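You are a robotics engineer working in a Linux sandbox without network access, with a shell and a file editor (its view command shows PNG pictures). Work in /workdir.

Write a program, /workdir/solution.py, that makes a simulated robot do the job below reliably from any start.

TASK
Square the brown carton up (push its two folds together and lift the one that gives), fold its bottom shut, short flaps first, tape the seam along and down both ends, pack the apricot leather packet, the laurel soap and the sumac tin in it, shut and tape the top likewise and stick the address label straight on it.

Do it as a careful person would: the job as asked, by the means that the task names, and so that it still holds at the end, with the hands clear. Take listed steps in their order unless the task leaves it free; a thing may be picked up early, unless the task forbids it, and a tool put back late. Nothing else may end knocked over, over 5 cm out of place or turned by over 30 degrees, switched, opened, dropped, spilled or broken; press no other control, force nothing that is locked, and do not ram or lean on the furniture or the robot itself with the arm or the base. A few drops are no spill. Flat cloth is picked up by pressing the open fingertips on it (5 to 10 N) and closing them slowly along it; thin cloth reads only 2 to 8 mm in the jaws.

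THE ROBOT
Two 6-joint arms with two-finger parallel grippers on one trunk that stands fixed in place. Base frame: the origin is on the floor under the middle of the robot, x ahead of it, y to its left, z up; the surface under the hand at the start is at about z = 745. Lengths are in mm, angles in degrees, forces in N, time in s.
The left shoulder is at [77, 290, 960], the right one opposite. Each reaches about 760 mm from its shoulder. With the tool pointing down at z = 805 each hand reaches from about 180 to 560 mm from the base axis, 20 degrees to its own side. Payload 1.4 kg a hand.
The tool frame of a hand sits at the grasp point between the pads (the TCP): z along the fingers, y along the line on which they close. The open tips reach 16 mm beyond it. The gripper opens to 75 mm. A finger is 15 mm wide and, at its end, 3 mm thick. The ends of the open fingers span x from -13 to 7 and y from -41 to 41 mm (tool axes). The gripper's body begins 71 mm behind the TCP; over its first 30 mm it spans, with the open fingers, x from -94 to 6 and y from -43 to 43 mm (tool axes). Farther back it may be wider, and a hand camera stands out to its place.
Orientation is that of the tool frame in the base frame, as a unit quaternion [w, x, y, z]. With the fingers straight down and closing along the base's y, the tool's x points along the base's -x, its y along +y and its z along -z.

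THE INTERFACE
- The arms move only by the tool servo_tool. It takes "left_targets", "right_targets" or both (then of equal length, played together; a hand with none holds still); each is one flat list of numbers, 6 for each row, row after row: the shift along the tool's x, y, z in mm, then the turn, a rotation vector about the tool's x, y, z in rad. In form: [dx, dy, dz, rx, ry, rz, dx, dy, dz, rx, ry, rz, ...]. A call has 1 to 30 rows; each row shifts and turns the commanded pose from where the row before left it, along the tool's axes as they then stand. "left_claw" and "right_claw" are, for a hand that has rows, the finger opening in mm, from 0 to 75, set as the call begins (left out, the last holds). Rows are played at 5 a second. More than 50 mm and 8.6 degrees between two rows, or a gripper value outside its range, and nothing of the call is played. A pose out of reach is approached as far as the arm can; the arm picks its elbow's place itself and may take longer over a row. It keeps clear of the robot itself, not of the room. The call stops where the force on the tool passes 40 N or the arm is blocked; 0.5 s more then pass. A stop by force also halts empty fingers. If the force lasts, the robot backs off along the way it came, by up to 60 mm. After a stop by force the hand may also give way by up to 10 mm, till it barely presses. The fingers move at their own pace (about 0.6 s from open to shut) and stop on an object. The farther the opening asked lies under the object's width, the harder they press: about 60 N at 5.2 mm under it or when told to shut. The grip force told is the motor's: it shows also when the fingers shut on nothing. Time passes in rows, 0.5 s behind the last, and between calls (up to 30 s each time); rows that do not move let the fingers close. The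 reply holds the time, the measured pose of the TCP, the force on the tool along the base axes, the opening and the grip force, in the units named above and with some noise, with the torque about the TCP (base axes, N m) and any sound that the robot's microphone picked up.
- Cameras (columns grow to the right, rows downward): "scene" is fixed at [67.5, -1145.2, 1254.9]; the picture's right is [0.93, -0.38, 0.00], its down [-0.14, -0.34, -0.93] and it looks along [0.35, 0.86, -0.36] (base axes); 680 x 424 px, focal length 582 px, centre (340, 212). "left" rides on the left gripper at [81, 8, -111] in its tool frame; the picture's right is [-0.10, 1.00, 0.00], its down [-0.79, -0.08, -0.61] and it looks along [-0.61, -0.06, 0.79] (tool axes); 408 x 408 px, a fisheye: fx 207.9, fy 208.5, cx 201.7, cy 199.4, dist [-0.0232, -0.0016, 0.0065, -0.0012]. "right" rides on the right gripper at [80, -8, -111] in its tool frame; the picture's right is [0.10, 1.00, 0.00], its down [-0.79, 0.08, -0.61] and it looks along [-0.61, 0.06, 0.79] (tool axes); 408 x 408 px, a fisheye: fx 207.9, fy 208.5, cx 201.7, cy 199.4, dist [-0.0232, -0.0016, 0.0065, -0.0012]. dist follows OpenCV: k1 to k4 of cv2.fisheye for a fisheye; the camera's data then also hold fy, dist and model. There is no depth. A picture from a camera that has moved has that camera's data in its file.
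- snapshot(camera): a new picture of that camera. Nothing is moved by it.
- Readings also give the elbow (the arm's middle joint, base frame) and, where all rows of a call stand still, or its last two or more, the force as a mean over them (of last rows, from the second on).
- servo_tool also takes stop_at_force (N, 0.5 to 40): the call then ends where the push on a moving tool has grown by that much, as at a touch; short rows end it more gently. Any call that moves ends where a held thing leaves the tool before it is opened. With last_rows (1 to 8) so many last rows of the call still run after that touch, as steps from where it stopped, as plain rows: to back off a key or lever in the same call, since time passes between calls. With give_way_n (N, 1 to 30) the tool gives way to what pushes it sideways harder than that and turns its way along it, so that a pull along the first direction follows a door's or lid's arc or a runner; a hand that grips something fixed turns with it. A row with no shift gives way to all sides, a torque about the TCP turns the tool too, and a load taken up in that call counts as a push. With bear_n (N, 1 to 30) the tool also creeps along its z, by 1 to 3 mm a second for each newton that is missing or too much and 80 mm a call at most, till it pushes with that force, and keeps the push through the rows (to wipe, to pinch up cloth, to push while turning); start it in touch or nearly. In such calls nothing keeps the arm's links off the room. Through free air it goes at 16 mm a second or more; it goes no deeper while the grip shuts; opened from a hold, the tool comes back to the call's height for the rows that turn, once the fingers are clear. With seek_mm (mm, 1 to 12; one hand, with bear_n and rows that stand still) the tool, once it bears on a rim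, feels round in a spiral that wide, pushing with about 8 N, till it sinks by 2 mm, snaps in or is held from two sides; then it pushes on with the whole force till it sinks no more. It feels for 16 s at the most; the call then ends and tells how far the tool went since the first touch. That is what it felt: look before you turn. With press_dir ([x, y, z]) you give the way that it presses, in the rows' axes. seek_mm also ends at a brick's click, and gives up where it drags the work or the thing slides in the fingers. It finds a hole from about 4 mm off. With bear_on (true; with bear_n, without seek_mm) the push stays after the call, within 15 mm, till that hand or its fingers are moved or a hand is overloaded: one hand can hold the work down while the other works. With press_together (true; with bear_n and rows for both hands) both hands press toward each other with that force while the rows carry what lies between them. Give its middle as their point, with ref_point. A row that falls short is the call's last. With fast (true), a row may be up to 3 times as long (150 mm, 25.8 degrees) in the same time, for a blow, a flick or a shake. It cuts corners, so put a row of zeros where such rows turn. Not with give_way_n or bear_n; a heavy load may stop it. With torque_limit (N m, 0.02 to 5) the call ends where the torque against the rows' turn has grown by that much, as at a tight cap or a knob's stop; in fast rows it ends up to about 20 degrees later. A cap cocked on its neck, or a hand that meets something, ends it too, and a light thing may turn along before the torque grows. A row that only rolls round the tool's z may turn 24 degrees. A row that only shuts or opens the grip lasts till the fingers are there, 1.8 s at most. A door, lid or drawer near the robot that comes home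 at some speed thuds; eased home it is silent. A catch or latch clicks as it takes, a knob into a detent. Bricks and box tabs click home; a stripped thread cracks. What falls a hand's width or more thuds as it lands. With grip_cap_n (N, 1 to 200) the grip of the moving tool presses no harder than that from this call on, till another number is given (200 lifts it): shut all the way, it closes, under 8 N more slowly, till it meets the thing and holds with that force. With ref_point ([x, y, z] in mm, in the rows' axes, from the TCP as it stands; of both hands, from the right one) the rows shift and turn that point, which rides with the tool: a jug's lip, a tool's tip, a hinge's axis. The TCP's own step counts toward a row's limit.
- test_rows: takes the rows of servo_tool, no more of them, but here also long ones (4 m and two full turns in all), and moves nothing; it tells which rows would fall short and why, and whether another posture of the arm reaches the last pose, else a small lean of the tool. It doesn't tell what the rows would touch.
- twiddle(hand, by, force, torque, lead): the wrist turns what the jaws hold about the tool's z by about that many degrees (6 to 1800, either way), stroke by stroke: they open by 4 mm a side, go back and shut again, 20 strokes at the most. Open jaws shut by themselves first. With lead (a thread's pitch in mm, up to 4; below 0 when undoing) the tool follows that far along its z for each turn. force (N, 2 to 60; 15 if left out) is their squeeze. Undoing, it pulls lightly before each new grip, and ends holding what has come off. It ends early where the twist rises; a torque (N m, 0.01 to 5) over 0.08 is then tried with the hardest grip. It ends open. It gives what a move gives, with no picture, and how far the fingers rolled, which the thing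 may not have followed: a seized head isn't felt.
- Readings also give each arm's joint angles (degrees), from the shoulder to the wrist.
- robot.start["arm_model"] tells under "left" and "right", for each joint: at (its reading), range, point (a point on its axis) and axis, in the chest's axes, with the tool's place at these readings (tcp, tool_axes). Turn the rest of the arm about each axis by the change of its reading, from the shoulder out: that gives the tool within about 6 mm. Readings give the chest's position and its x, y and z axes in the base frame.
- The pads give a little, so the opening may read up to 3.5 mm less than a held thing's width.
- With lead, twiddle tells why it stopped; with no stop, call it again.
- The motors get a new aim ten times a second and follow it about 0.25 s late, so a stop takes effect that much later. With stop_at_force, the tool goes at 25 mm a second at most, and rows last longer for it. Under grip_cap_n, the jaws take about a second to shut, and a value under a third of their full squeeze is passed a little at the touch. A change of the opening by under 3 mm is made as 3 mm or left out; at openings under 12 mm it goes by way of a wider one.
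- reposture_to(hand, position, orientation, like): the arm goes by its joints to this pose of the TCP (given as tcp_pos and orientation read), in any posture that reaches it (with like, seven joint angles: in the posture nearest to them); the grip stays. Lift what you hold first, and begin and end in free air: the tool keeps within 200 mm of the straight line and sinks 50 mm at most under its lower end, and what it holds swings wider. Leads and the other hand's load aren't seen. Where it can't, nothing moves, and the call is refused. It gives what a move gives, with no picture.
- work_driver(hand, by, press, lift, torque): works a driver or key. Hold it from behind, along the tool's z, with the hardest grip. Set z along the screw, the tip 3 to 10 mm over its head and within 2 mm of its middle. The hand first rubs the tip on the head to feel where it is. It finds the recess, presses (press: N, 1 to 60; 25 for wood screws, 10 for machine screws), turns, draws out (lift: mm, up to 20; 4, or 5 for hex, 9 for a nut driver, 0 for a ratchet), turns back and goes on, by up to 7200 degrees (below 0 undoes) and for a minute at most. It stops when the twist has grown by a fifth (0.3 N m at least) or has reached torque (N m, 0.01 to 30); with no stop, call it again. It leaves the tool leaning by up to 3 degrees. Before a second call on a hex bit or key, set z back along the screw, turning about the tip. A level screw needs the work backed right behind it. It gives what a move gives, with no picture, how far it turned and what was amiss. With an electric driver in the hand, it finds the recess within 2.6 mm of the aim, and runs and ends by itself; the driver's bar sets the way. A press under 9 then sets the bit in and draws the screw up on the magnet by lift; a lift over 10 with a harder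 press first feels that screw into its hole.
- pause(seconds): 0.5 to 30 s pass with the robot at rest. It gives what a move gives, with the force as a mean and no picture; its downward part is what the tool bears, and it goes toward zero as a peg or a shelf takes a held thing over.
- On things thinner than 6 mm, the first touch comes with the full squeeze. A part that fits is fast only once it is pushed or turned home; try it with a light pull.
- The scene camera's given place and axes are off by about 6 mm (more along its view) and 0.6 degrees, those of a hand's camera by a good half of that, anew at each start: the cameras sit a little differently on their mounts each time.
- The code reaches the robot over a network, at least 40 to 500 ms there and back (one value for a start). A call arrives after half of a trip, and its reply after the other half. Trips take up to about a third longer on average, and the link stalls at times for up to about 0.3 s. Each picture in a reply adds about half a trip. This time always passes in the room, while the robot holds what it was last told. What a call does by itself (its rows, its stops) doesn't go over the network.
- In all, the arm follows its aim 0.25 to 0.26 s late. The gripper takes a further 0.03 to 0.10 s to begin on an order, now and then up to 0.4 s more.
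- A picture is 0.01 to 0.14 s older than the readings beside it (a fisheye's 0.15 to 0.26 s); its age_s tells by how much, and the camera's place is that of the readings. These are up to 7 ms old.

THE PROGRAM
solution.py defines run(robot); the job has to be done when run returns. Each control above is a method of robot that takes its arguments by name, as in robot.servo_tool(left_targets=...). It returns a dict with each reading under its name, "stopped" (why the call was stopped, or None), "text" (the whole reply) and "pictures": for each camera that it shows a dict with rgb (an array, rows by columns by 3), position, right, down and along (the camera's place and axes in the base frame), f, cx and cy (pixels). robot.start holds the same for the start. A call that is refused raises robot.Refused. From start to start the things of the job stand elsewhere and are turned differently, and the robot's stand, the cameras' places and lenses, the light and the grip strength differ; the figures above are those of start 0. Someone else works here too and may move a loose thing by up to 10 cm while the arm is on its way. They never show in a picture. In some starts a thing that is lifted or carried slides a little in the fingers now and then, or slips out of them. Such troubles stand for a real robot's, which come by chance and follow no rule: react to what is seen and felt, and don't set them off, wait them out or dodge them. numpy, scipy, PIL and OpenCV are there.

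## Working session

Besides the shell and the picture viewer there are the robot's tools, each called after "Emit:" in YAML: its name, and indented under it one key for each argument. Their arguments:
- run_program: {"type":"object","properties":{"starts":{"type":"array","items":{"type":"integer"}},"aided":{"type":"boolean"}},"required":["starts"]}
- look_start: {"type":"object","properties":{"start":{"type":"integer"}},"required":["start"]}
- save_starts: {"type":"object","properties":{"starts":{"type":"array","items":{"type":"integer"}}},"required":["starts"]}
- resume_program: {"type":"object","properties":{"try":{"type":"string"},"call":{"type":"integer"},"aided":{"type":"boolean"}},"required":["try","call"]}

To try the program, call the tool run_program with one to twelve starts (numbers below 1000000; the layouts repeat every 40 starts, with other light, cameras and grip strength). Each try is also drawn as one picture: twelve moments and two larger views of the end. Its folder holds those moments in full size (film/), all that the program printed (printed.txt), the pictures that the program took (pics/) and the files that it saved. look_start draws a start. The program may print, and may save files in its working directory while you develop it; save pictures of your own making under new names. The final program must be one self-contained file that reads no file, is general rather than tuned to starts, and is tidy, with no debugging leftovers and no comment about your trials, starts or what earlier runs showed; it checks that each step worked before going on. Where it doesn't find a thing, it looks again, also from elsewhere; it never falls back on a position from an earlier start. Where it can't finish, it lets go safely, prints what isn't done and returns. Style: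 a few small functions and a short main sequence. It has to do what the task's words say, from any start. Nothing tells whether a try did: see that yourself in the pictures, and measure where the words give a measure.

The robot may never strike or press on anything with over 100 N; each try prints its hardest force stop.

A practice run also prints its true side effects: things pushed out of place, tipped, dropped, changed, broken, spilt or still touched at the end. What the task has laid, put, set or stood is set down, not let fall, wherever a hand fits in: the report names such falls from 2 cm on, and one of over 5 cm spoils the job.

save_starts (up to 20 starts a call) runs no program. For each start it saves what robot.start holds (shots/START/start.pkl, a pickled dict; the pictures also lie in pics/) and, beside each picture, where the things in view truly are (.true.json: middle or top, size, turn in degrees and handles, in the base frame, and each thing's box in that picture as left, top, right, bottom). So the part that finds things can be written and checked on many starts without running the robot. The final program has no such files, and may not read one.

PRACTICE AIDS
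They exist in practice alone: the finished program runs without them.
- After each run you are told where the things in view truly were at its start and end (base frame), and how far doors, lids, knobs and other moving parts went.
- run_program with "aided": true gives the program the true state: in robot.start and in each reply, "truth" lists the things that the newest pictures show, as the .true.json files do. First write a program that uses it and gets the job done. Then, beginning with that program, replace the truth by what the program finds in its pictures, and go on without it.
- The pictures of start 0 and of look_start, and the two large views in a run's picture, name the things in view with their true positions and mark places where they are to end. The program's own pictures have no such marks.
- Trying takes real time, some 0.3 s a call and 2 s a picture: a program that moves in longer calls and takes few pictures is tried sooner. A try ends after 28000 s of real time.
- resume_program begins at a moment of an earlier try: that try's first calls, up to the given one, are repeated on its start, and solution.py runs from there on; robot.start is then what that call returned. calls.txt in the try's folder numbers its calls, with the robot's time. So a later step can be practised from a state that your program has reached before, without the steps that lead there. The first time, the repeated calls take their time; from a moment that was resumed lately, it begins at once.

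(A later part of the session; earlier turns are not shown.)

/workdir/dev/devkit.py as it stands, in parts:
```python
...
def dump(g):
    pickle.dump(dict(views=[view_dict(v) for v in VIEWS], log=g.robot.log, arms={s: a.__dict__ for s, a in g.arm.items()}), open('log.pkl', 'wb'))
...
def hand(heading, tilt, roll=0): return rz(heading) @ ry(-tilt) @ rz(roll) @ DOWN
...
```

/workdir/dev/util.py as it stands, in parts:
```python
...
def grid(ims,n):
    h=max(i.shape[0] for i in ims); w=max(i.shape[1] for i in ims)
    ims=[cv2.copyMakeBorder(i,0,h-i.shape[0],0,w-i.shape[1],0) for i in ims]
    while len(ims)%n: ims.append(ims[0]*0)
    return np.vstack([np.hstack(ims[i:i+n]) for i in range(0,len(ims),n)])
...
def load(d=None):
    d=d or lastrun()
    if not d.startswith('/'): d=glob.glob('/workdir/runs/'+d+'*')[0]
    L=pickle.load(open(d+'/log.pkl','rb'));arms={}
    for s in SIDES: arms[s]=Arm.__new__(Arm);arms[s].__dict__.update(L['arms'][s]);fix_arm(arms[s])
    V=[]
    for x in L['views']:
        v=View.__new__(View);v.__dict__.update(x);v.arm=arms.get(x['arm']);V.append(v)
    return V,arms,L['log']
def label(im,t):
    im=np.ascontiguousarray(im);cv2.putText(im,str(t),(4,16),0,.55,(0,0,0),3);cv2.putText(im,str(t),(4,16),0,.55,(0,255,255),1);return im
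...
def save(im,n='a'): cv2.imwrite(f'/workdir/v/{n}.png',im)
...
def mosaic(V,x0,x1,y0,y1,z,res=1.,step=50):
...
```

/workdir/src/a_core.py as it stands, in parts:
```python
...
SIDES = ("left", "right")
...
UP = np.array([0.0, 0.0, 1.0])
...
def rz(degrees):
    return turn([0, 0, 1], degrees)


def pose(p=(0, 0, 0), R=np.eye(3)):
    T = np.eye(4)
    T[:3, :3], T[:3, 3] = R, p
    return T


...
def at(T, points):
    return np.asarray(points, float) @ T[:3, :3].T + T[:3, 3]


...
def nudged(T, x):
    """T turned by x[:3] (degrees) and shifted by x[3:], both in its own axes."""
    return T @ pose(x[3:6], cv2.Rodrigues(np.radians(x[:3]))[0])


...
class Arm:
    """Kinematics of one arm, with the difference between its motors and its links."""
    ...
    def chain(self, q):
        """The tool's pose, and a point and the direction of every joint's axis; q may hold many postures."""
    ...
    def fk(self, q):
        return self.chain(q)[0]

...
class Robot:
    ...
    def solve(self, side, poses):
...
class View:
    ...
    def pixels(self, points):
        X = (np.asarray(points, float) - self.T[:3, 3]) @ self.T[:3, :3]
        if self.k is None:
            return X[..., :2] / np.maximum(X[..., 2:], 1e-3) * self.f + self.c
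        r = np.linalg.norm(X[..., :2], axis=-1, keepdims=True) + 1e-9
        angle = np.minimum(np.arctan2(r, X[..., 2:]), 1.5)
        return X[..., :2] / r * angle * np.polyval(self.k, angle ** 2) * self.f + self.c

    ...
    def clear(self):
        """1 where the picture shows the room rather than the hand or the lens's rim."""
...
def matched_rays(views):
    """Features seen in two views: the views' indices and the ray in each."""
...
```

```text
checkpoint survey at call 37

start 14: the program ran to its end; ended at 67 s after 37 calls; force stops 0; side effects: none; picture: runs/043_start14/film.png
truly, at the start (base frame, mm): apricot leather packet middle [402.0, 390.0, 760.0], turned -170.0 degrees; brown carton inside top [446.0, -24.0, 823.0], turned -90.0 degrees; laurel soap middle [360.0, -362.0, 766.0], turned -90.0 degrees; sumac tin middle [460.0, -366.0, 763.0], turned -94.0 degrees; address label middle [427.0, 255.0, 825.0], turned -170.0 degrees; brown carton back bottom flap middle [402.0, -174.0, 756.0], turned to 0.0 degrees (shut 90.0, open 0.0); brown carton right bottom flap middle [406.0, -209.0, 749.0], turned to -0.0 degrees (shut 90.0, open 0.0); brown carton left bottom flap middle [406.0, 11.0, 753.0], turned to 0.0 degrees (shut 90.0, open 0.0); label feeder middle [433.0, 222.0, 787.0], turned -170.0 degrees; brown carton front bottom flap middle [402.0, -24.0, 747.0], turned to 0.0 degrees (shut 90.0, open 0.0); brown carton back wall middle [496.0, -173.0, 756.0], turned to 178.0 degrees (shut 90.0, open 0.0); brown carton right wall middle [496.0, -209.0, 749.0], turned to 2.0 degrees (shut 90.0, open 0.0); brown carton left wall middle [495.0, 12.0, 753.0], turned to 2.0 degrees (shut 90.0, open 0.0); label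 tray middle [420.0, 297.0, 751.0], turned -170.0 degrees; brown carton back top flap middle [590.0, -173.0, 756.0], turned to 0.0 degrees (shut 90.0, open 0.0); brown carton right top flap middle [586.0, -208.0, 749.0], turned to -0.0 degrees (shut 90.0, open 0.0)
truly, at the end (base frame, mm): brown carton middle [496.0, -23.0, 747.0], turned -90.0 degrees; apricot leather packet middle [402.0, 390.0, 760.0], turned -170.0 degrees; brown carton inside top [446.0, -24.0, 823.0], turned -90.0 degrees; laurel soap middle [360.0, -362.0, 766.0], turned -90.0 degrees; sumac tin middle [460.0, -366.0, 763.0], turned -94.0 degrees; address label middle [427.0, 255.0, 825.0], turned -170.0 degrees; brown carton left bottom flap middle [406.0, 11.0, 753.0], turned to 0.0 degrees (shut 90.0, open 0.0); brown carton back wall middle [496.0, -173.0, 756.0], turned to 178.0 degrees (shut 90.0, open 0.0); label feeder middle [433.0, 222.0, 787.0], turned -170.0 degrees; brown carton back bottom flap middle [402.0, -174.0, 756.0], turned to 0.0 degrees (shut 90.0, open 0.0); brown carton front bottom flap middle [402.0, -24.0, 747.0], turned to 0.0 degrees (shut 90.0, open 0.0); brown carton right wall middle [496.0, -209.0, 749.0], turned to 2.0 degrees (shut 90.0, open 0.0); brown carton right bottom flap middle [406.0, -209.0, 749.0], turned to -0.0 degrees (shut 90.0, open 0.0); brown carton left wall middle [495.0, 12.0, 753.0], turned to 2.0 degrees (shut 90.0, open 0.0); brown carton back top flap middle [590.0, -173.0, 756.0], turned to 0.0 degrees (shut 90.0, open 0.0); brown carton right top flap middle [586.0, -208.0, 749.0], turned to -0.0 degrees (shut 90.0, open 0.0)
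truly, parts that move: brown carton back bottom flap turns from 90 (shut) to 0 (open) degrees: 0 at the start, 0 to 0 on the way, 0 at the end; brown carton right bottom flap turns from 90 (shut) to 0 (open) degrees: -0 at the start, -0 to -0 on the way, -0 at the end; brown carton left bottom flap turns from 90 (shut) to 0 (open) degrees: 0 at the start, 0 to 0 on the way, 0 at the end; brown carton front bottom flap turns from 90 (shut) to 0 (open) degrees: 0 at the start, 0 to 0 on the way, 0 at the end; brown carton back wall turns from 90 (shut) to 0 (open) degrees: 178 at the start, 178 to 178 on the way, 178 at the end; brown carton right wall turns from 90 (shut) to 0 (open) degrees: 2 at the start, 2 to 2 on the way, 2 at the end; brown carton left wall turns from 90 (shut) to 0 (open) degrees: 2 at the start, 2 to 2 on the way, 2 at the end; brown carton back top flap turns from 90 (shut) to 0 (open) degrees: 0 at the start, 0 to 0 on the way, 0 at the end
checkpoint survey at call 37

start 18: the program ran to its end; ended at 53 s after 37 calls; force stops 0; side effects: none; picture: runs/043_start18/film.png
truly, at the start (base frame, mm): apricot leather packet middle [364.0, 280.0, 760.0], turned -90.0 degrees; brown carton inside top [400.0, 2.0, 823.0], turned -90.0 degrees; laurel soap middle [399.0, -300.0, 766.0], turned -88.0 degrees; sumac tin middle [499.0, -301.0, 763.0], turned -92.0 degrees; address label middle [502.0, 279.0, 825.0], turned -90.0 degrees; brown carton back bottom flap middle [356.0, -148.0, 756.0], turned to 0.0 degrees (shut 90.0, open 0.0); brown carton left bottom flap middle [360.0, 37.0, 753.0], turned to 0.0 degrees (shut 90.0, open 0.0); brown carton right bottom flap middle [360.0, -183.0, 749.0], turned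 to -0.0 degrees (shut 90.0, open 0.0); brown carton front bottom flap middle [356.0, 2.0, 747.0], turned to 0.0 degrees (shut 90.0, open 0.0); brown carton back wall middle [450.0, -148.0, 756.0], turned to 178.0 degrees (shut 90.0, open 0.0); brown carton left wall middle [450.0, 37.0, 753.0], turned to 2.0 degrees (shut 90.0, open 0.0); label tray middle [459.0, 279.0, 751.0], turned -90.0 degrees; brown carton left top flap middle [540.0, 37.0, 753.0], turned to 0.0 degrees (shut 90.0, open 0.0); brown carton back top flap middle [544.0, -148.0, 756.0], turned to 0.0 degrees (shut 90.0, open 0.0); brown carton right top flap middle [540.0, -183.0, 749.0], turned to -0.0 degrees (shut 90.0, open 0.0); label feeder middle [535.0, 279.0, 787.0], turned -90.0 degrees
truly, at the end (base frame, mm): brown carton middle [450.0, 2.0, 747.0], turned -90.0 degrees; apricot leather packet middle [364.0, 280.0, 760.0], turned -90.0 degrees; brown carton inside top [400.0, 2.0, 823.0], turned -90.0 degrees; laurel soap middle [399.0, -300.0, 766.0], turned -88.0 degrees; sumac tin middle [499.0, -301.0, 763.0], turned -92.0 degrees; address label middle [502.0, 279.0, 825.0], turned -90.0 degrees; brown carton left bottom flap middle [360.0, 37.0, 753.0], turned to 0.0 degrees (shut 90.0, open 0.0); brown carton left wall middle [450.0, 37.0, 753.0], turned to 2.0 degrees (shut 90.0, open 0.0); brown carton back wall middle [450.0, -148.0, 756.0], turned to 178.0 degrees (shut 90.0, open 0.0); brown carton front bottom flap middle [356.0, 2.0, 747.0], turned to 0.0 degrees (shut 90.0, open 0.0); brown carton back top flap middle [544.0, -148.0, 756.0], turned to 0.0 degrees (shut 90.0, open 0.0); brown carton right top flap middle [540.0, -183.0, 749.0], turned to -0.0 degrees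 (shut 90.0, open 0.0); brown carton back bottom flap middle [356.0, -148.0, 756.0], turned to 0.0 degrees (shut 90.0, open 0.0); brown carton right bottom flap middle [360.0, -183.0, 749.0], turned to -0.0 degrees (shut 90.0, open 0.0); brown carton left top flap middle [540.0, 37.0, 753.0], turned to 0.0 degrees (shut 90.0, open 0.0); brown carton front top flap middle [544.0, 2.0, 747.0], turned to 0.0 degrees (shut 90.0, open 0.0)
truly, parts that move: brown carton back bottom flap turns from 90 (shut) to 0 (open) degrees: 0 at the start, 0 to 0 on the way, 0 at the end; brown carton left bottom flap turns from 90 (shut) to 0 (open) degrees: 0 at the start, 0 to 0 on the way, 0 at the end; brown carton right bottom flap turns from 90 (shut) to 0 (open) degrees: -0 at the start, -0 to -0 on the way, -0 at the end; brown carton front bottom flap turns from 90 (shut) to 0 (open) degrees: 0 at the start, 0 to 0 on the way, 0 at the end; brown carton back wall turns from 90 (shut) to 0 (open) degrees: 178 at the start, 178 to 178 on the way, 178 at the end; brown carton left wall turns from 90 (shut) to 0 (open) degrees: 2 at the start, 2 to 2 on the way, 2 at the end; brown carton left top flap turns from 90 (shut) to 0 (open) degrees: 0 at the start, 0 to 0 on the way, 0 at the end; brown carton back top flap turns from 90 (shut) to 0 (open) degrees: 0 at the start, 0 to 0 on the way, 0 at the end
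checkpoint survey at call 37

start 21: the program ran to its end; ended at 62 s after 37 calls; force stops 0; side effects: none; picture: runs/043_start21/film.png
truly, at the start (base frame, mm): apricot leather packet middle [682.0, 570.0, 760.0], turned 102.0 degrees; brown carton inside top [440.0, 234.0, 823.0], turned -115.0 degrees; laurel soap middle [504.0, -294.0, 766.0], turned 86.0 degrees; sumac tin middle [405.0, -283.0, 763.0], turned 82.0 degrees; address label middle [547.0, 541.0, 825.0], turned 102.0 degrees; red tape gun middle [458.0, -159.0, 779.0], turned 172.0 degrees; brown carton back bottom flap middle [336.0, 117.0, 756.0], turned to 0.0 degrees (shut 90.0, open 0.0); brown carton back wall middle [421.0, 77.0, 756.0], turned to 178.0 degrees (shut 90.0, open 0.0); brown carton back top flap middle [506.0, 37.0, 756.0], turned to 0.0 degrees (shut 90.0, open 0.0); tape gun tray middle [451.0, -203.0, 751.0], turned 82.0 degrees; label feeder middle [515.0, 534.0, 787.0], turned 102.0 degrees; brown carton front bottom flap middle [400.0, 252.0, 747.0], turned to 0.0 degrees (shut 90.0, open 0.0); brown carton left bottom flap middle [419.0, 283.0, 753.0], turned to 0.0 degrees (shut 90.0, open 0.0); brown carton left wall middle [500.0, 244.0, 753.0], turned to 2.0 degrees (shut 90.0, open 0.0); brown carton front top flap middle [570.0, 172.0, 747.0], turned to 0.0 degrees (shut 90.0, open 0.0)
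truly, at the end (base frame, mm): apricot leather packet middle [682.0, 570.0, 760.0], turned 102.0 degrees; brown carton inside top [440.0, 234.0, 823.0], turned -115.0 degrees; laurel soap middle [504.0, -294.0, 766.0], turned 86.0 degrees; sumac tin middle [405.0, -283.0, 763.0], turned 82.0 degrees; address label middle [547.0, 541.0, 825.0], turned 102.0 degrees; red tape gun middle [458.0, -159.0, 779.0], turned 172.0 degrees; brown carton back wall middle [421.0, 77.0, 756.0], turned to 178.0 degrees (shut 90.0, open 0.0); brown carton back bottom flap middle [336.0, 117.0, 756.0], turned to 0.0 degrees (shut 90.0, open 0.0); brown carton right wall middle [406.0, 45.0, 749.0], turned to 2.0 degrees (shut 90.0, open 0.0); brown carton right bottom flap middle [325.0, 83.0, 749.0], turned to -0.0 degrees (shut 90.0, open 0.0); tape gun tray middle [451.0, -203.0, 751.0], turned 82.0 degrees; brown carton back top flap middle [506.0, 37.0, 756.0], turned to 0.0 degrees (shut 90.0, open 0.0); brown carton right top flap middle [488.0, 7.0, 749.0], turned to -0.0 degrees (shut 90.0, open 0.0); brown carton front bottom flap middle [400.0, 252.0, 747.0], turned to 0.0 degrees (shut 90.0, open 0.0); brown carton left wall middle [500.0, 244.0, 753.0], turned to 2.0 degrees (shut 90.0, open 0.0); brown carton left bottom flap middle [419.0, 283.0, 753.0], turned to 0.0 degrees (shut 90.0, open 0.0)
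truly, parts that move: brown carton back bottom flap turns from 90 (shut) to 0 (open) degrees: 0 at the start, 0 to 0 on the way, 0 at the end; brown carton back wall turns from 90 (shut) to 0 (open) degrees: 178 at the start, 178 to 178 on the way, 178 at the end; brown carton back top flap turns from 90 (shut) to 0 (open) degrees: 0 at the start, 0 to 0 on the way, 0 at the end; brown carton front bottom flap turns from 90 (shut) to 0 (open) degrees: 0 at the start, 0 to 0 on the way, 0 at the end; brown carton left bottom flap turns from 90 (shut) to 0 (open) degrees: 0 at the start, 0 to 0 on the way, 0 at the end; brown carton left wall turns from 90 (shut) to 0 (open) degrees: 2 at the start, 2 to 2 on the way, 2 at the end; brown carton front top flap turns from 90 (shut) to 0 (open) degrees: 0 at the start, 0 to 0 on the way, 0 at the end; brown carton left top flap turns from 90 (shut) to 0 (open) degrees: 0 at the start, 0 to 0 on the way, 0 at the end
checkpoint survey at call 37

start 33: the program ran to its end; ended at 54 s after 37 calls; force stops 0; side effects: none; picture: runs/043_start33/film.png
truly, at the start (base frame, mm): apricot leather packet middle [499.0, 406.0, 760.0], turned -94.0 degrees; brown carton inside top [447.0, 76.0, 823.0], turned -82.0 degrees; laurel soap middle [394.0, -248.0, 766.0], turned -98.0 degrees; sumac tin middle [492.0, -268.0, 763.0], turned -102.0 degrees; address label middle [637.0, 397.0, 825.0], turned -94.0 degrees; brown carton left bottom flap middle [403.0, 105.0, 753.0], turned to 0.0 degrees (shut 90.0, open 0.0); brown carton back bottom flap middle [424.0, -78.0, 756.0], turned to 0.0 degrees (shut 90.0, open 0.0); brown carton front bottom flap middle [404.0, 70.0, 747.0], turned to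 0.0 degrees (shut 90.0, open 0.0); brown carton right bottom flap middle [433.0, -113.0, 749.0], turned to -0.0 degrees (shut 90.0, open 0.0); brown carton left wall middle [492.0, 118.0, 753.0], turned to 2.0 degrees (shut 90.0, open 0.0); brown carton back wall middle [517.0, -66.0, 756.0], turned to 178.0 degrees (shut 90.0, open 0.0); brown carton right wall middle [522.0, -101.0, 749.0], turned to 2.0 degrees (shut 90.0, open 0.0); brown carton left top flap middle [581.0, 130.0, 753.0], turned to 0.0 degrees (shut 90.0, open 0.0); tape gun tray middle [439.0, -344.0, 751.0], turned -102.0 degrees; brown carton back top flap middle [610.0, -53.0, 756.0], turned to 0.0 degrees (shut 90.0, open 0.0); brown carton right top flap middle [611.0, -88.0, 749.0], turned to -0.0 degrees (shut 90.0, open 0.0)
truly, at the end (base frame, mm): brown carton middle [497.0, 83.0, 747.0], turned -82.0 degrees; apricot leather packet middle [499.0, 406.0, 760.0], turned -94.0 degrees; brown carton inside top [447.0, 76.0, 823.0], turned -82.0 degrees; laurel soap middle [394.0, -248.0, 766.0], turned -98.0 degrees; sumac tin middle [492.0, -268.0, 763.0], turned -102.0 degrees; address label middle [637.0, 397.0, 825.0], turned -94.0 degrees; brown carton left bottom flap middle [403.0, 105.0, 753.0], turned to 0.0 degrees (shut 90.0, open 0.0); brown carton front bottom flap middle [404.0, 70.0, 747.0], turned to 0.0 degrees (shut 90.0, open 0.0); brown carton left wall middle [492.0, 118.0, 753.0], turned to 2.0 degrees (shut 90.0, open 0.0); brown carton right bottom flap middle [433.0, -113.0, 749.0], turned to -0.0 degrees (shut 90.0, open 0.0); brown carton back bottom flap middle [424.0, -78.0, 756.0], turned to 0.0 degrees (shut 90.0, open 0.0); brown carton right wall middle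 [522.0, -101.0, 749.0], turned to 2.0 degrees (shut 90.0, open 0.0); brown carton back wall middle [517.0, -66.0, 756.0], turned to 178.0 degrees (shut 90.0, open 0.0); brown carton right top flap middle [611.0, -88.0, 749.0], turned to -0.0 degrees (shut 90.0, open 0.0); tape gun tray middle [439.0, -344.0, 751.0], turned -102.0 degrees; brown carton left top flap middle [581.0, 130.0, 753.0], turned to 0.0 degrees (shut 90.0, open 0.0)
truly, parts that move: brown carton left bottom flap turns from 90 (shut) to 0 (open) degrees: 0 at the start, 0 to 0 on the way, 0 at the end; brown carton back bottom flap turns from 90 (shut) to 0 (open) degrees: 0 at the start, 0 to 0 on the way, 0 at the end; brown carton front bottom flap turns from 90 (shut) to 0 (open) degrees: 0 at the start, 0 to 0 on the way, 0 at the end; brown carton right bottom flap turns from 90 (shut) to 0 (open) degrees: -0 at the start, -0 to -0 on the way, -0 at the end; brown carton left wall turns from 90 (shut) to 0 (open) degrees: 2 at the start, 2 to 2 on the way, 2 at the end; brown carton back wall turns from 90 (shut) to 0 (open) degrees: 178 at the start, 178 to 178 on the way, 178 at the end; brown carton right wall turns from 90 (shut) to 0 (open) degrees: 2 at the start, 2 to 2 on the way, 2 at the end; brown carton left top flap turns from 90 (shut) to 0 (open) degrees: 0 at the start, 0 to 0 on the way, 0 at the end
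checkpoint survey at call 37

start 35: the program ran to its end; ended at 51 s after 37 calls; force stops 0; side effects: none; picture: runs/043_start35/film.png
truly, at the start (base frame, mm): apricot leather packet middle [439.0, 438.0, 760.0], turned -50.0 degrees; brown carton inside top [528.0, 191.0, 823.0], turned -116.0 degrees; laurel soap middle [579.0, -356.0, 766.0], turned 93.0 degrees; sumac tin middle [479.0, -356.0, 763.0], turned 89.0 degrees; address label middle [545.0, 527.0, 825.0], turned -50.0 degrees; brown carton back bottom flap middle [422.0, 76.0, 756.0], turned to 0.0 degrees (shut 90.0, open 0.0); brown carton right bottom flap middle [410.0, 43.0, 749.0], turned to -0.0 degrees (shut 90.0, open 0.0); brown carton front bottom flap middle [488.0, 211.0, 747.0], turned to 0.0 degrees (shut 90.0, open 0.0); brown carton left bottom flap middle [507.0, 241.0, 753.0], turned to 0.0 degrees (shut 90.0, open 0.0); red tape gun middle [518.0, -227.0, 779.0], turned 179.0 degrees; tape gun tray middle [516.0, -272.0, 751.0], turned 89.0 degrees; brown carton back wall middle [506.0, 35.0, 756.0], turned to 178.0 degrees (shut 90.0, open 0.0); brown carton right wall middle [491.0, 3.0, 749.0], turned to 2.0 degrees (shut 90.0, open 0.0); brown carton left wall middle [588.0, 201.0, 753.0], turned to 2.0 degrees (shut 90.0, open 0.0); brown carton back top flap middle [590.0, -6.0, 756.0], turned to 0.0 degrees (shut 90.0, open 0.0)
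truly, at the end (base frame, mm): apricot leather packet middle [439.0, 438.0, 760.0], turned -50.0 degrees; brown carton inside top [528.0, 191.0, 823.0], turned -116.0 degrees; laurel soap middle [579.0, -356.0, 766.0], turned 93.0 degrees; sumac tin middle [479.0, -356.0, 763.0], turned 89.0 degrees; address label middle [545.0, 527.0, 825.0], turned -50.0 degrees; brown carton back bottom flap middle [422.0, 76.0, 756.0], turned to 0.0 degrees (shut 90.0, open 0.0); red tape gun middle [518.0, -227.0, 779.0], turned 179.0 degrees; brown carton right bottom flap middle [410.0, 43.0, 749.0], turned to -0.0 degrees (shut 90.0, open 0.0); brown carton back wall middle [506.0, 35.0, 756.0], turned to 178.0 degrees (shut 90.0, open 0.0); brown carton right wall middle [491.0, 3.0, 749.0], turned to 2.0 degrees (shut 90.0, open 0.0); tape gun tray middle [516.0, -272.0, 751.0], turned 89.0 degrees; brown carton front bottom flap middle [488.0, 211.0, 747.0], turned to 0.0 degrees (shut 90.0, open 0.0); brown carton left bottom flap middle [507.0, 241.0, 753.0], turned to 0.0 degrees (shut 90.0, open 0.0); brown carton back top flap middle [590.0, -6.0, 756.0], turned to 0.0 degrees (shut 90.0, open 0.0); brown carton left wall middle [588.0, 201.0, 753.0], turned to 2.0 degrees (shut 90.0, open 0.0); brown carton front top flap middle [657.0, 128.0, 747.0], turned to 0.0 degrees (shut 90.0, open 0.0)
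truly, parts that move: brown carton back bottom flap turns from 90 (shut) to 0 (open) degrees: 0 at the start, 0 to 0 on the way, 0 at the end; brown carton right bottom flap turns from 90 (shut) to 0 (open) degrees: -0 at the start, -0 to -0 on the way, -0 at the end; brown carton front bottom flap turns from 90 (shut) to 0 (open) degrees: 0 at the start, 0 to 0 on the way, 0 at the end; brown carton left bottom flap turns from 90 (shut) to 0 (open) degrees: 0 at the start, 0 to 0 on the way, 0 at the end; brown carton back wall turns from 90 (shut) to 0 (open) degrees: 178 at the start, 178 to 178 on the way, 178 at the end; brown carton right wall turns from 90 (shut) to 0 (open) degrees: 2 at the start, 2 to 2 on the way, 2 at the end; brown carton left wall turns from 90 (shut) to 0 (open) degrees: 2 at the start, 2 to 2 on the way, 2 at the end; brown carton back top flap turns from 90 (shut) to 0 (open) degrees: 0 at the start, 0 to 0 on the way, 0 at the end
checkpoint survey at call 37

start 37: the program ran to its end; ended at 51 s after 37 calls; force stops 0; side effects: none; picture: runs/043_start37/film.png
truly, at the start (base frame, mm): apricot leather packet middle [443.0, 517.0, 760.0], turned -78.0 degrees; brown carton inside top [423.0, 236.0, 823.0], turned -88.0 degrees; laurel soap middle [518.0, -239.0, 766.0], turned 99.0 degrees; sumac tin middle [418.0, -250.0, 763.0], turned 95.0 degrees; address label middle [578.0, 546.0, 825.0], turned -78.0 degrees; tape gun tray middle [446.0, -162.0, 751.0], turned 95.0 degrees; red tape gun middle [444.0, -117.0, 779.0], turned -175.0 degrees; brown carton right bottom flap middle [389.0, 50.0, 749.0], turned to -0.0 degrees (shut 90.0, open 0.0); brown carton right wall middle [479.0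, 52.0, 749.0], turned to 2.0 degrees (shut 90.0, open 0.0); brown carton left bottom flap middle [382.0, 270.0, 753.0], turned to 0.0 degrees (shut 90.0, open 0.0); brown carton back bottom flap middle [384.0, 85.0, 756.0], turned to 0.0 degrees (shut 90.0, open 0.0); brown carton back wall middle [478.0, 88.0, 756.0], turned to 178.0 degrees (shut 90.0, open 0.0); brown carton right top flap middle [568.0, 55.0, 749.0], turned to -0.0 degrees (shut 90.0, open 0.0); brown carton front bottom flap middle [379.0, 235.0, 747.0], turned to 0.0 degrees (shut 90.0, open 0.0); label tray middle [536.0, 537.0, 751.0], turned -78.0 degrees; brown carton back top flap middle [571.0, 90.0, 756.0], turned to 0.0 degrees (shut 90.0, open 0.0)
truly, at the end (base frame, mm): apricot leather packet middle [443.0, 517.0, 760.0], turned -78.0 degrees; brown carton inside top [423.0, 236.0, 823.0], turned -88.0 degrees; laurel soap middle [518.0, -239.0, 766.0], turned 99.0 degrees; sumac tin middle [418.0, -250.0, 763.0], turned 95.0 degrees; address label middle [578.0, 546.0, 825.0], turned -78.0 degrees; brown carton back bottom flap middle [384.0, 85.0, 756.0], turned to 0.0 degrees (shut 90.0, open 0.0); red tape gun middle [444.0, -117.0, 779.0], turned -175.0 degrees; brown carton right bottom flap middle [389.0, 50.0, 749.0], turned to -0.0 degrees (shut 90.0, open 0.0); brown carton back wall middle [478.0, 88.0, 756.0], turned to 178.0 degrees (shut 90.0, open 0.0); brown carton right wall middle [479.0, 52.0, 749.0], turned to 2.0 degrees (shut 90.0, open 0.0); tape gun tray middle [446.0, -162.0, 751.0], turned 95.0 degrees; brown carton front bottom flap middle [379.0, 235.0, 747.0], turned to 0.0 degrees (shut 90.0, open 0.0); brown carton left bottom flap middle [382.0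, 270.0, 753.0], turned to 0.0 degrees (shut 90.0, open 0.0); brown carton back top flap middle [571.0, 90.0, 756.0], turned to 0.0 degrees (shut 90.0, open 0.0); brown carton left wall middle [472.0, 272.0, 753.0], turned to 2.0 degrees (shut 90.0, open 0.0); brown carton front top flap middle [567.0, 240.0, 747.0], turned to 0.0 degrees (shut 90.0, open 0.0)
truly, parts that move: brown carton right bottom flap turns from 90 (shut) to 0 (open) degrees: -0 at the start, -0 to -0 on the way, -0 at the end; brown carton right wall turns from 90 (shut) to 0 (open) degrees: 2 at the start, 2 to 2 on the way, 2 at the end; brown carton left bottom flap turns from 90 (shut) to 0 (open) degrees: 0 at the start, 0 to 0 on the way, 0 at the end; brown carton back bottom flap turns from 90 (shut) to 0 (open) degrees: 0 at the start, 0 to 0 on the way, 0 at the end; brown carton back wall turns from 90 (shut) to 0 (open) degrees: 178 at the start, 178 to 178 on the way, 178 at the end; brown carton right top flap turns from 90 (shut) to 0 (open) degrees: -0 at the start, -0 to -0 on the way, -0 at the end; brown carton front bottom flap turns from 90 (shut) to 0 (open) degrees: 0 at the start, 0 to 0 on the way, 0 at the end; brown carton back top flap turns from 90 (shut) to 0 (open) degrees: 0 at the start, 0 to 0 on the way, 0 at the end
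checkpoint survey at call 37
```

```bash
cd /workdir
cd dev; cat > ba5.py <<'E'
from util import *
import time
np.set_printoptions(precision=2)
STS=[0,1,5,8,9,11,14,18,21,33,35,37]
def prep(st):
    V,arms,_=load(f'043_start{st}/'); V=[v for v in V if v.arm]
    for v in V:
        F,p,dirs=v.arm.chain(v.motors)
        centres=np.array([(p[1]+p[2])/2,(p[2]+p[3])/2,p[4],p[5],at(F,[-44,0,-100])]); w=np.outer([1.5,1,.45,.4,.6],-9.81e-3*UP)
        v.tq=np.array([np.cross(centres[max(j-1,0):]-p[j],w[max(j-1,0):]).sum(0)@dirs[j] for j in range(6)])
    M=matched_rays(V)
    return (M,[dict(side=v.arm.side,m=v.motors,tq=v.tq,sense=v.sense,on=v.on_tool,aim=v.aim) for v in V],{s:a.__dict__ for s,a in arms.items()})
if not os.path.exists('../v/m43.pkl'): pickle.dump({st:prep(st) for st in STS},open('../v/m43.pkl','wb'))
D=pickle.load(open('../v/m43.pkl','rb'))
def fit(st,terms,FLEX=Arm.FLEX,PLAY=Arm.PLAY,SENSE=np.zeros(6),cap=12):
    (I,J,A,B),V,ad=D[st]; arms={}
    for s in SIDES: arms[s]=Arm.__new__(Arm); arms[s].__dict__.update(ad[s])
    H=np.array([v['side']=='right' for v in V]);Q,TQ,SE,ON=(np.array([v[k] for v in V]) for k in ('m','tq','sense','on'))
    cnt={}; sel=[]
    for g in np.random.default_rng(0).permutation(len(I)):
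        k=(I[g],J[g]); cnt[k]=cnt.get(k,0)+1
        if cnt[k]<=cap: sel.append(g)
    I,J,A,B=I[sel],J[sel],A[sel],B[sel]
    pri=dict(off=np.tile([1,.5,.5,2,2,4.],(2,1)),mount=np.tile([.3,.3,.3,3,3,6.],(2,1))); pri.update(terms)
    keys=list(pri); sp=np.concatenate([np.ravel(pri[k]) for k in keys])
    def unpack(x):
        out={};i=0
        for k in keys: n=np.size(pri[k]); out[k]=(x*sp)[i:i+n].reshape(np.shape(pri[k])); i+=n
        return out
    def cams(x):
        p=unpack(x); T=np.zeros((len(V),4,4)); z=np.zeros((2,6))
        for k,s in enumerate(SIDES):
            m=H==k; get=lambda n:np.broadcast_to(p.get(n,z),(2,6))[k]; d=np.radians(Q[m]-[15,20,100,40,90,0.])
            dq=p['off'][k]+(FLEX+get('flex'))*TQ[m]+(PLAY+get('play'))*np.tanh(TQ[m]/.08)+(SENSE+get('sense'))*SE[m]+get('gain')*d
            b=arms[s].point[0]+[0,0,960-170]
            T[m]=(pose(b)@nudged(np.eye(4),get('base'))@pose(-b))@arms[s].fk(Q[m]+dq)@ON[m]@nudged(np.eye(4),p['mount'][k])
        return T
    def res(x):
        T=cams(x); ra,rb=np.einsum('nij,nj->ni',T[I,:3,:3],A),np.einsum('nij,nj->ni',T[J,:3,:3],B)
        na,nb=(np.cross(T[J,:3,3]-T[I,:3,3],r) for r in (ra,rb))
        return 208*(na*rb).sum(1)/np.sqrt((na**2).sum(1)+(nb**2).sum(1))
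    x=np.zeros(len(sp)); E=np.eye(len(x))
    for scale in (12,6,3,2,1,1,.6,.6,.4,.4):
        r=res(x); Jm=np.column_stack([(res(x+1e-3*e)-r)/1e-3 for e in E]); step=0*x
        for _ in range(6):
            w=1/(1+((r+Jm@step)/scale)**2)/(2*scale)**2; step=-np.linalg.solve(Jm.T*w@Jm+E,Jm.T*w@r+x)
        x+=step
    r=res(x); p=unpack(x); return p,r,cams(x),(I,J,A,B)
cost=lambda r:np.log(1+(r/.5)**2).clip(0,4).sum().round()
if __name__=='__main__':
    o=np.ones((2,6)); base=np.tile([.5,.5,.01,6,6,6.],(2,1)); fl=np.array([.03,.05,.05,.3,.5,.5])
    for st in STS:
        c=[cost(fit(st,t)[1]) for t in ({},dict(sense=o*.2),dict(sense=o*.2,base=base))]
        p,r,T,_=fit(st,dict(sense=o*.2,base=base,flex=o*fl))
        print(st,len(r),(abs(r)<1).sum(),np.array(c)-cost(r),'base',*(p['base'][0]-p['base'][1],)); print('   sense',*p['sense']); print('   flex',*p['flex'])
E
time python3 ba5.py
```

```text
Traceback (most recent call last):
  File "/workdir/dev/ba5.py", line 13, in <module>
    if not os.path.exists('../v/m43.pkl'): pickle.dump({st:prep(st) for st in STS},open('../v/m43.pkl','wb'))
                                                           ~~~~^^^^
  File "/workdir/dev/ba5.py", line 6, in prep
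    V,arms,_=load(f'043_start{st}/'); V=[v for v in V if v.arm]
             ~~~~^^^^^^^^^^^^^^^^^^^
  File "/workdir/dev/util.py", line 29, in load
    L=pickle.load(open(d+'/log.pkl','rb'));arms={}
                  ~~~~^^^^^^^^^^^^^^^^^^^
FileNotFoundError: [Errno 2] No such file or directory: '/workdir/runs/043_start0/film/log.pkl'

real	0m0.374s
user	0m0.517s
sys	0m0.036s
```

```bash
cd /workdir/dev; sed -i "s#if not d.startswith('/'): d=glob.glob('/workdir/runs/'+d+'\*')\[0\]#if not d.startswith('/'): d=sorted(glob.glob('/workdir/runs/'+d+'*'))[0]#" util.py; sed -i "s#load(f'043_start{st}/')#load(f'043_start{st}')#" ba5.py; rm -f ../v/m43.pkl; time python3 ba5.py
```

```text
0 2312 1256 [170.  50.  23.] base [  0.1    0.09   0.   -15.18   5.72   1.42]
   sense [-0.12 -0.08 -0.06 -0.   -0.02 -0.08] [-0.11 -0.03  0.04  0.02 -0.05 -0.02]
   flex [ 0.   -0.04 -0.01 -0.24 -0.21 -0.  ] [ 0.    0.01  0.01 -0.04 -0.16  0.  ]
1 2356 1411 [231.  28.  18.] base [-0.06 -0.2  -0.    8.1  -1.07 -2.49]
   sense [-0.14 -0.04 -0.06 -0.1  -0.01 -0.07] [-0.13 -0.05  0.03  0.06 -0.06 -0.08]
   flex [ 0.   -0.02 -0.02 -0.12 -0.22  0.  ] [ 0.   -0.01 -0.01 -0.08 -0.28 -0.  ]
5 2050 1124 [174.  36.  19.] base [ 0.09 -0.39  0.    5.03 -2.31 -4.18]
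   sense [-0.14  0.   -0.03 -0.06 -0.02 -0.05] [-0.1   0.01  0.1   0.09 -0.04  0.02]
   flex [ 0.   -0.03  0.   -0.24 -0.22 -0.  ] [ 0.    0.01 -0.01  0.04 -0.09  0.  ]
8 2394 1319 [176.  26.   9.] base [-0.24  0.26 -0.    6.55 -3.72  1.25]
   sense [-0.12 -0.   -0.01 -0.06 -0.06 -0.04] [-0.13  0.    0.04  0.04 -0.03 -0.07]
   flex [ 0.    0.02 -0.02 -0.06 -0.12 -0.  ] [ 0.   -0.   -0.01 -0.03 -0.19 -0.  ]
9 2347 1410 [176.  53.  26.] base [-0.16  0.5   0.   -2.87 -1.67 -0.7 ]
   sense [-0.09 -0.04 -0.09 -0.08 -0.05 -0.04] [-0.13 -0.02 -0.02 -0.05 -0.04 -0.01]
   flex [ 0.   -0.02 -0.02 -0.14 -0.09  0.  ] [ 0.    0.02  0.   -0.09 -0.26 -0.  ]
11 2263 1219 [176.  49.  42.] base [ 0.01  0.1   0.   -6.63 -4.19  1.94]
   sense [-0.12 -0.08 -0.09 -0.05 -0.15 -0.07] [-0.14 -0.03 -0.03 -0.02 -0.03 -0.09]
   flex [ 0.    0.01  0.    0.09 -0.43  0.  ] [ 0.    0.01  0.02 -0.24 -0.19 -0.  ]
14 2237 1235 [164.  31.   5.] base [ 0.21 -0.18 -0.   -7.17 -2.67  3.51]
   sense [-0.09 -0.05 -0.05 -0.04 -0.04 -0.05] [-0.11 -0.07  0.05  0.09 -0.02 -0.02]
   flex [ 0.    0.   -0.01 -0.07 -0.16 -0.  ] [ 0.    0.01  0.01  0.01 -0.15 -0.  ]
18 2154 1196 [193.  38.  20.] base [ 0.22 -0.23 -0.   -1.45  3.4  -0.6 ]
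   sense [-0.14 -0.04 -0.02 -0.   -0.   -0.07] [-0.13 -0.12 -0.01  0.07 -0.02 -0.05]
   flex [ 0.   -0.02 -0.   -0.13 -0.31  0.  ] [ 0.    0.01 -0.01 -0.01 -0.28  0.  ]
21 2277 1260 [234.  54.  30.] base [-0.09  0.42  0.   -1.38 -6.07  1.55]
   sense [-0.14 -0.04 -0.08 -0.09 -0.02 -0.08] [-0.14 -0.11  0.04  0.1  -0.02 -0.06]
   flex [ 0.   -0.02 -0.02 -0.2  -0.11 -0.  ] [ 0.    0.04 -0.    0.08 -0.26  0.  ]
33 2405 1341 [240.  79.  22.] base [ 0.13 -0.9   0.   -2.48 -0.31 -1.22]
   sense [-0.1  -0.06 -0.09 -0.11 -0.06 -0.01] [-0.11 -0.02  0.12  0.1  -0.02 -0.03]
   flex [ 0.   -0.01  0.   -0.25 -0.37 -0.  ] [ 0.   -0.    0.   -0.02 -0.04 -0.  ]
35 2105 1190 [198.  49.  16.] base [ 0.13  0.64  0.   -9.93 -0.77  2.85]
   sense [-0.07 -0.09 -0.05 -0.02 -0.07 -0.06] [-0.15 -0.03  0.06  0.05 -0.07 -0.03]
   flex [ 0.   -0.   -0.   -0.14 -0.35  0.  ] [ 0.    0.02 -0.   -0.13 -0.49  0.  ]
37 2198 1256 [153.  27.  19.] base [-0.16 -0.11 -0.    6.13 -2.15 -0.95]
   sense [-0.13 -0.05 -0.05 -0.06 -0.07 -0.02] [-0.1  -0.04 -0.03 -0.04 -0.05 -0.05]
   flex [ 0.   -0.   -0.01 -0.12 -0.28  0.  ] [ 0.    0.02 -0.01 -0.06 -0.31  0.  ]
real	0m37.817s
user	1m8.225s
sys	0m1.194s
```

```bash
cd /workdir/dev; cat > ba6.py <<'E'
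from ba5 import *
import itertools
C8=np.array(list(itertools.product((-.5,.5),repeat=3)))
def obs(st):
    V,arms,_=load(f'043_start{st}'); V=[v for v in V if v.arm]; out=[]
    for i,v in enumerate(V):
        for t in v.truth:
            if 'box' in t and 'size' in t and t['name'] in('laurel soap','apricot leather packet','label feeder','address label','sumac tin') and min(t['box'])>15 and max(t['box'])<392:
                out.append((i,at(pose(t['centre'],rz(t['yaw'])),C8*t['size']),np.array(t['box'],float),t['name']))
    return V,out
def check(V,O,T,show=False):
    def res(x,sel):
        r=[]
        for i,P,b,n in sel:
            v=V[i]; v.T=pose([440,0,800])@nudged(np.eye(4),x[:6])@pose([-440,0,-800])@T[i]; uv=v.pixels(P); r.append(np.r_[uv.min(0),uv.max(0)]-b-x[6:10])
        return np.ravel(r)
    s=least_squares(res,np.zeros(10),args=(O,),loss='soft_l1',f_scale=.5)
    if show:
        for o,r in list(zip(O,s.fun.reshape(-1,4)))[:12]: print(o[0],o[3],r)
    return s.x,np.median(np.abs(s.fun)),len(O)
if __name__=='__main__':
    o=np.ones((2,6)); base=np.tile([.5,.5,.01,6,6,6.],(2,1))
    FL=Arm.FLEX+[0,0,0,-.1,-.22,0]; SE=np.array([-.12,-.04,-.02,-.02,-.04,-.05])
    for st in STS[:8]:
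        V,O=obs(st)
        for name,t in (('plain',{}),('base',dict(base=base))):
            p,r,T,_=fit(st,t,FL,Arm.PLAY,SE); print(st,name,cost(r),*check(V,O,T,st==0 and not t))
E
time python3 ba6.py
```

```text
0 plain 4394.0 [0. 0. 0. 0. 0. 0. 0. 0. 0. 0.] nan 0
0 base 4372.0 [0. 0. 0. 0. 0. 0. 0. 0. 0. 0.] nan 0
1 plain 3956.0 [0. 0. 0. 0. 0. 0. 0. 0. 0. 0.] nan 0
1 base 3948.0 [0. 0. 0. 0. 0. 0. 0. 0. 0. 0.] nan 0
5 plain 3813.0 [0. 0. 0. 0. 0. 0. 0. 0. 0. 0.] nan 0
5 base 3788.0 [0. 0. 0. 0. 0. 0. 0. 0. 0. 0.] nan 0
8 plain 4376.0 [0. 0. 0. 0. 0. 0. 0. 0. 0. 0.] nan 0
8 base 4361.0 [0. 0. 0. 0. 0. 0. 0. 0. 0. 0.] nan 0
9 plain 3986.0 [0. 0. 0. 0. 0. 0. 0. 0. 0. 0.] nan 0
9 base 3952.0 [0. 0. 0. 0. 0. 0. 0. 0. 0. 0.] nan 0
11 plain 4307.0 [0. 0. 0. 0. 0. 0. 0. 0. 0. 0.] nan 0
11 base 4299.0 [0. 0. 0. 0. 0. 0. 0. 0. 0. 0.] nan 0
14 plain 4085.0 [0. 0. 0. 0. 0. 0. 0. 0. 0. 0.] nan 0
14 base 4047.0 [0. 0. 0. 0. 0. 0. 0. 0. 0. 0.] nan 0
18 plain 3988.0 [0. 0. 0. 0. 0. 0. 0. 0. 0. 0.] nan 0
18 base 3967.0 [0. 0. 0. 0. 0. 0. 0. 0. 0. 0.] nan 0
numpy/_core/fromnumeric.py:3860: RuntimeWarning: Mean of empty slice.
  return _methods._mean(a, axis=axis, dtype=dtype,
numpy/_core/_methods.py:144: RuntimeWarning: invalid value encountered in scalar divide
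  ret = ret.dtype.type(ret / rcount)

real	0m4.643s
user	0m8.953s
sys	0m0.079s
```

```bash
cd /workdir/dev; ls ../runs/043_start0/pics | head -4; cat > t4.py <<'E'
from util import *
ims=[]
for st in [0,1,5,8,9,11,14,18,21,33,35,37]:
    V,arms,_=load(f'043_start{st}')
    ims.append(label(np.ascontiguousarray(np.rot90(mosaic(V,180,800,-660,680,775,2.6,1000))),st))
save(grid(ims,3))
E
python3 t4.py
```

```text
000_left.json
000_left.png
000_right.json
000_right.png
```

View /workdir/v/a.png

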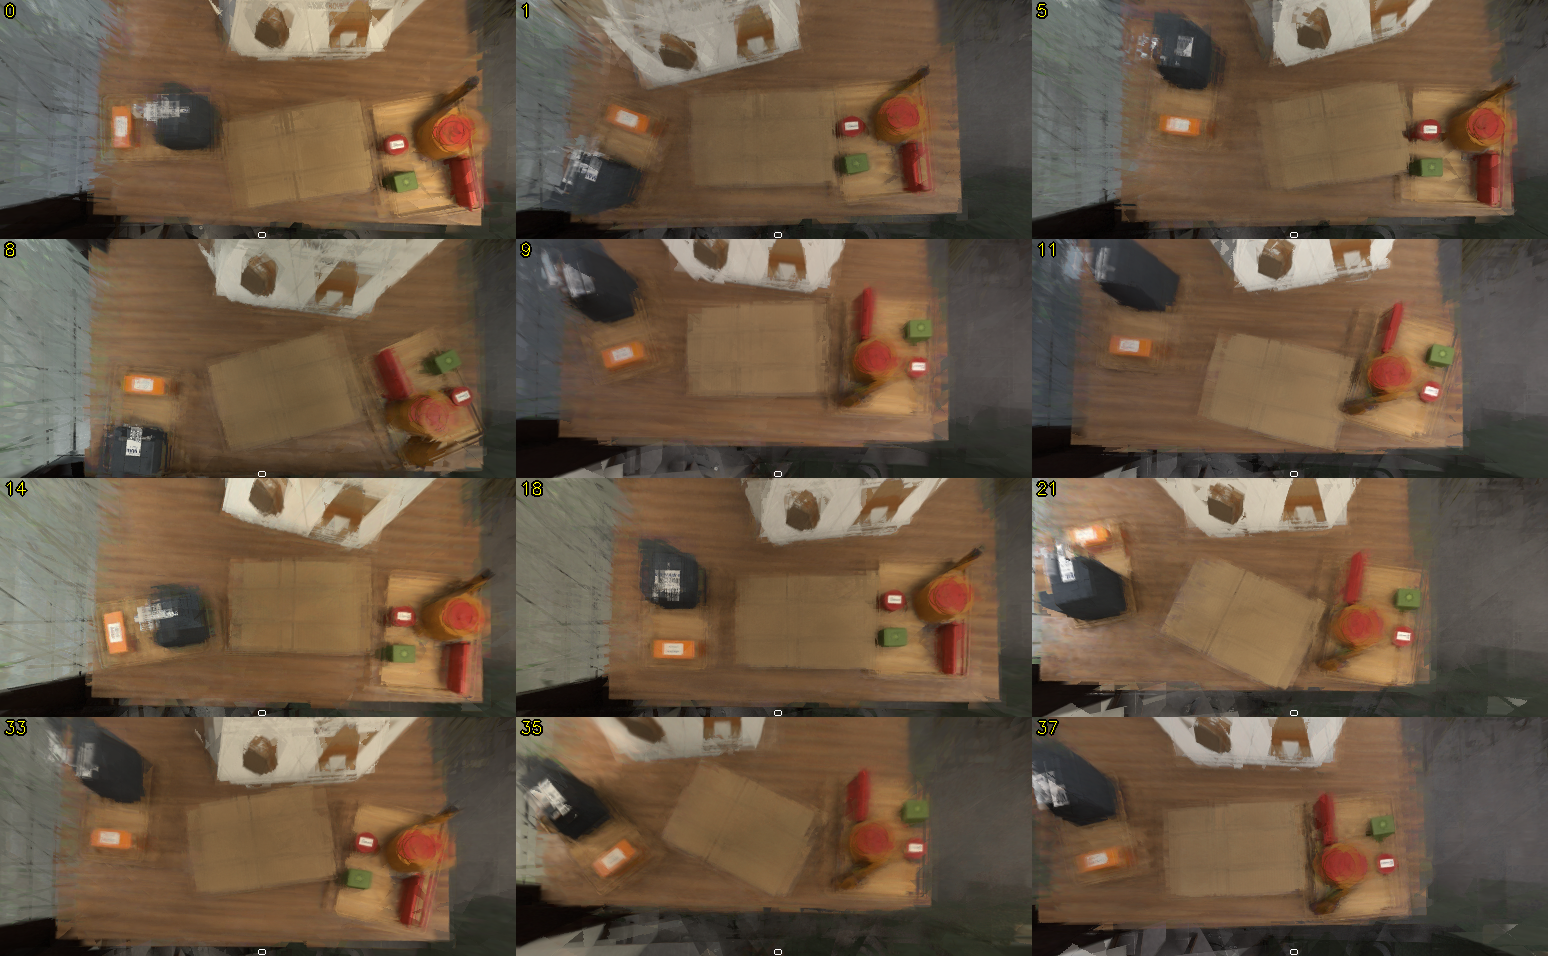

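```bash
cd /workdir/dev; cat > t6.py <<'E'
from util import *
np.set_printoptions(precision=2)
rows=[]
for st in [0,1,5,8,9,11,14,18,21,33,35,37]:
    V,arms,_=load(f'043_start{st}'); T={}
    for v in V:
        for t in v.truth: T[t['name']]=t
    for side in SIDES:
        W=[v for v in V if v.arm and v.arm.side==side]
        def col(P,sel=None):
            out=[]
            for v in W:
                uv=v.pixels(P).round().astype(int); ok=(uv>=0).all(1)&(uv<408).all(1); uv=uv[ok]; uv=uv[v.clear()[uv[:,1],uv[:,0]]>0]
                out.append(np.log(v.rgb[uv[:,1],uv[:,0]]+8.))
            c=np.vstack(out); f=np.c_[c[:,0]-c[:,1],c[:,1]-c[:,2],c.mean(1)]
            if sel is not None: s=f@sel; f=f[s>=np.percentile(s,70)] if len(f) else f
            return np.median(f,0) if len(f)>30 else np.full(3,np.nan)
        def patch(n,sx,sy,z,dx=0,dy=0):
            t=T[n]; X,Y=np.meshgrid(np.linspace(-sx,sx,15)+dx,np.linspace(-sy,sy,15)+dy); return at(pose([*t['centre'][:2],z],rz(t['yaw'])),np.c_[X.ravel(),Y.ravel(),0*X.ravel()])
        X,Y=np.meshgrid(np.arange(260,620,20),np.arange(-300,400,20)); ref=col(np.c_[X.ravel(),Y.ravel(),X.ravel()*0+745])
        r=[ref,col(patch('brown carton',15,100,745,-140)),col(patch('brown carton',150,100,756,75)),col(patch('laurel soap',25,20,782),[-1,0,0]),col(patch('sumac tin',25,25,776),[1,-.5,0]),col(patch('apricot leather packet',50,22,770),[1,1,0]),col(patch('address label',25,40,825),[0,0,1]),col(patch('label feeder',40,40,825),[0,-1,-1]),col(patch('red tape gun',20,20,803,23,7),[1,-.5,0]),col(patch('red tape gun',50,50,800,23,7),[0,1,0])]
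        rows.append(np.array(r)); 
        if side=='left': print(st,ref,(r[1]-r[2]))
R=np.array(rows); R[:,1:]-=R[:,2:3].copy()
for i,n in enumerate('ref table carton soap tin packet label feeder hub roll'.split()): print(n,np.nanmedian(R[:,i],0),np.nanmin(R[:,i],0),np.nanmax(R[:,i],0))
E
python3 t6.py 2>&1 | grep -v Warn
```

```text
0 [0.25 0.4  4.52] [ 0.03 -0.08 -0.18]
1 [0.23 0.33 4.43] [ 0.07 -0.01 -0.28]
5 [0.24 0.32 4.51] [ 0.05 -0.04 -0.2 ]
8 [0.23 0.36 4.59] [ 0.05 -0.05 -0.14]
9 [0.25 0.32 4.64] [ 0.08  0.02 -0.29]
Traceback (most recent call last):
  File "/workdir/dev/t6.py", line 21, in <module>
    r=[ref,col(patch('brown carton',15,100,745,-140)),col(patch('brown carton',150,100,756,75)),col(patch('laurel soap',25,20,782),[-1,0,0]),col(patch('sumac tin',25,25,776),[1,-.5,0]),col(patch('apricot leather packet',50,22,770),[1,1,0]),col(patch('address label',25,40,825),[0,0,1]),col(patch('label feeder',40,40,825),[0,-1,-1]),col(patch('red tape gun',20,20,803,23,7),[1,-.5,0]),col(patch('red tape gun',50,50,800,23,7),[0,1,0])]
                                                                                                                                                                                                                                                                                                  ~~~~~^^^^^^^^^^^^^^^^^^^^^^^^^^
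  File "/workdir/dev/t6.py", line 19, in patch
    t=T[n]; X,Y=np.meshgrid(np.linspace(-sx,sx,15)+dx,np.linspace(-sy,sy,15)+dy); return at(pose([*t['centre'][:2],z],rz(t['yaw'])),np.c_[X.ravel(),Y.ravel(),0*X.ravel()])
      ~^^^
KeyError: 'label feeder'
```

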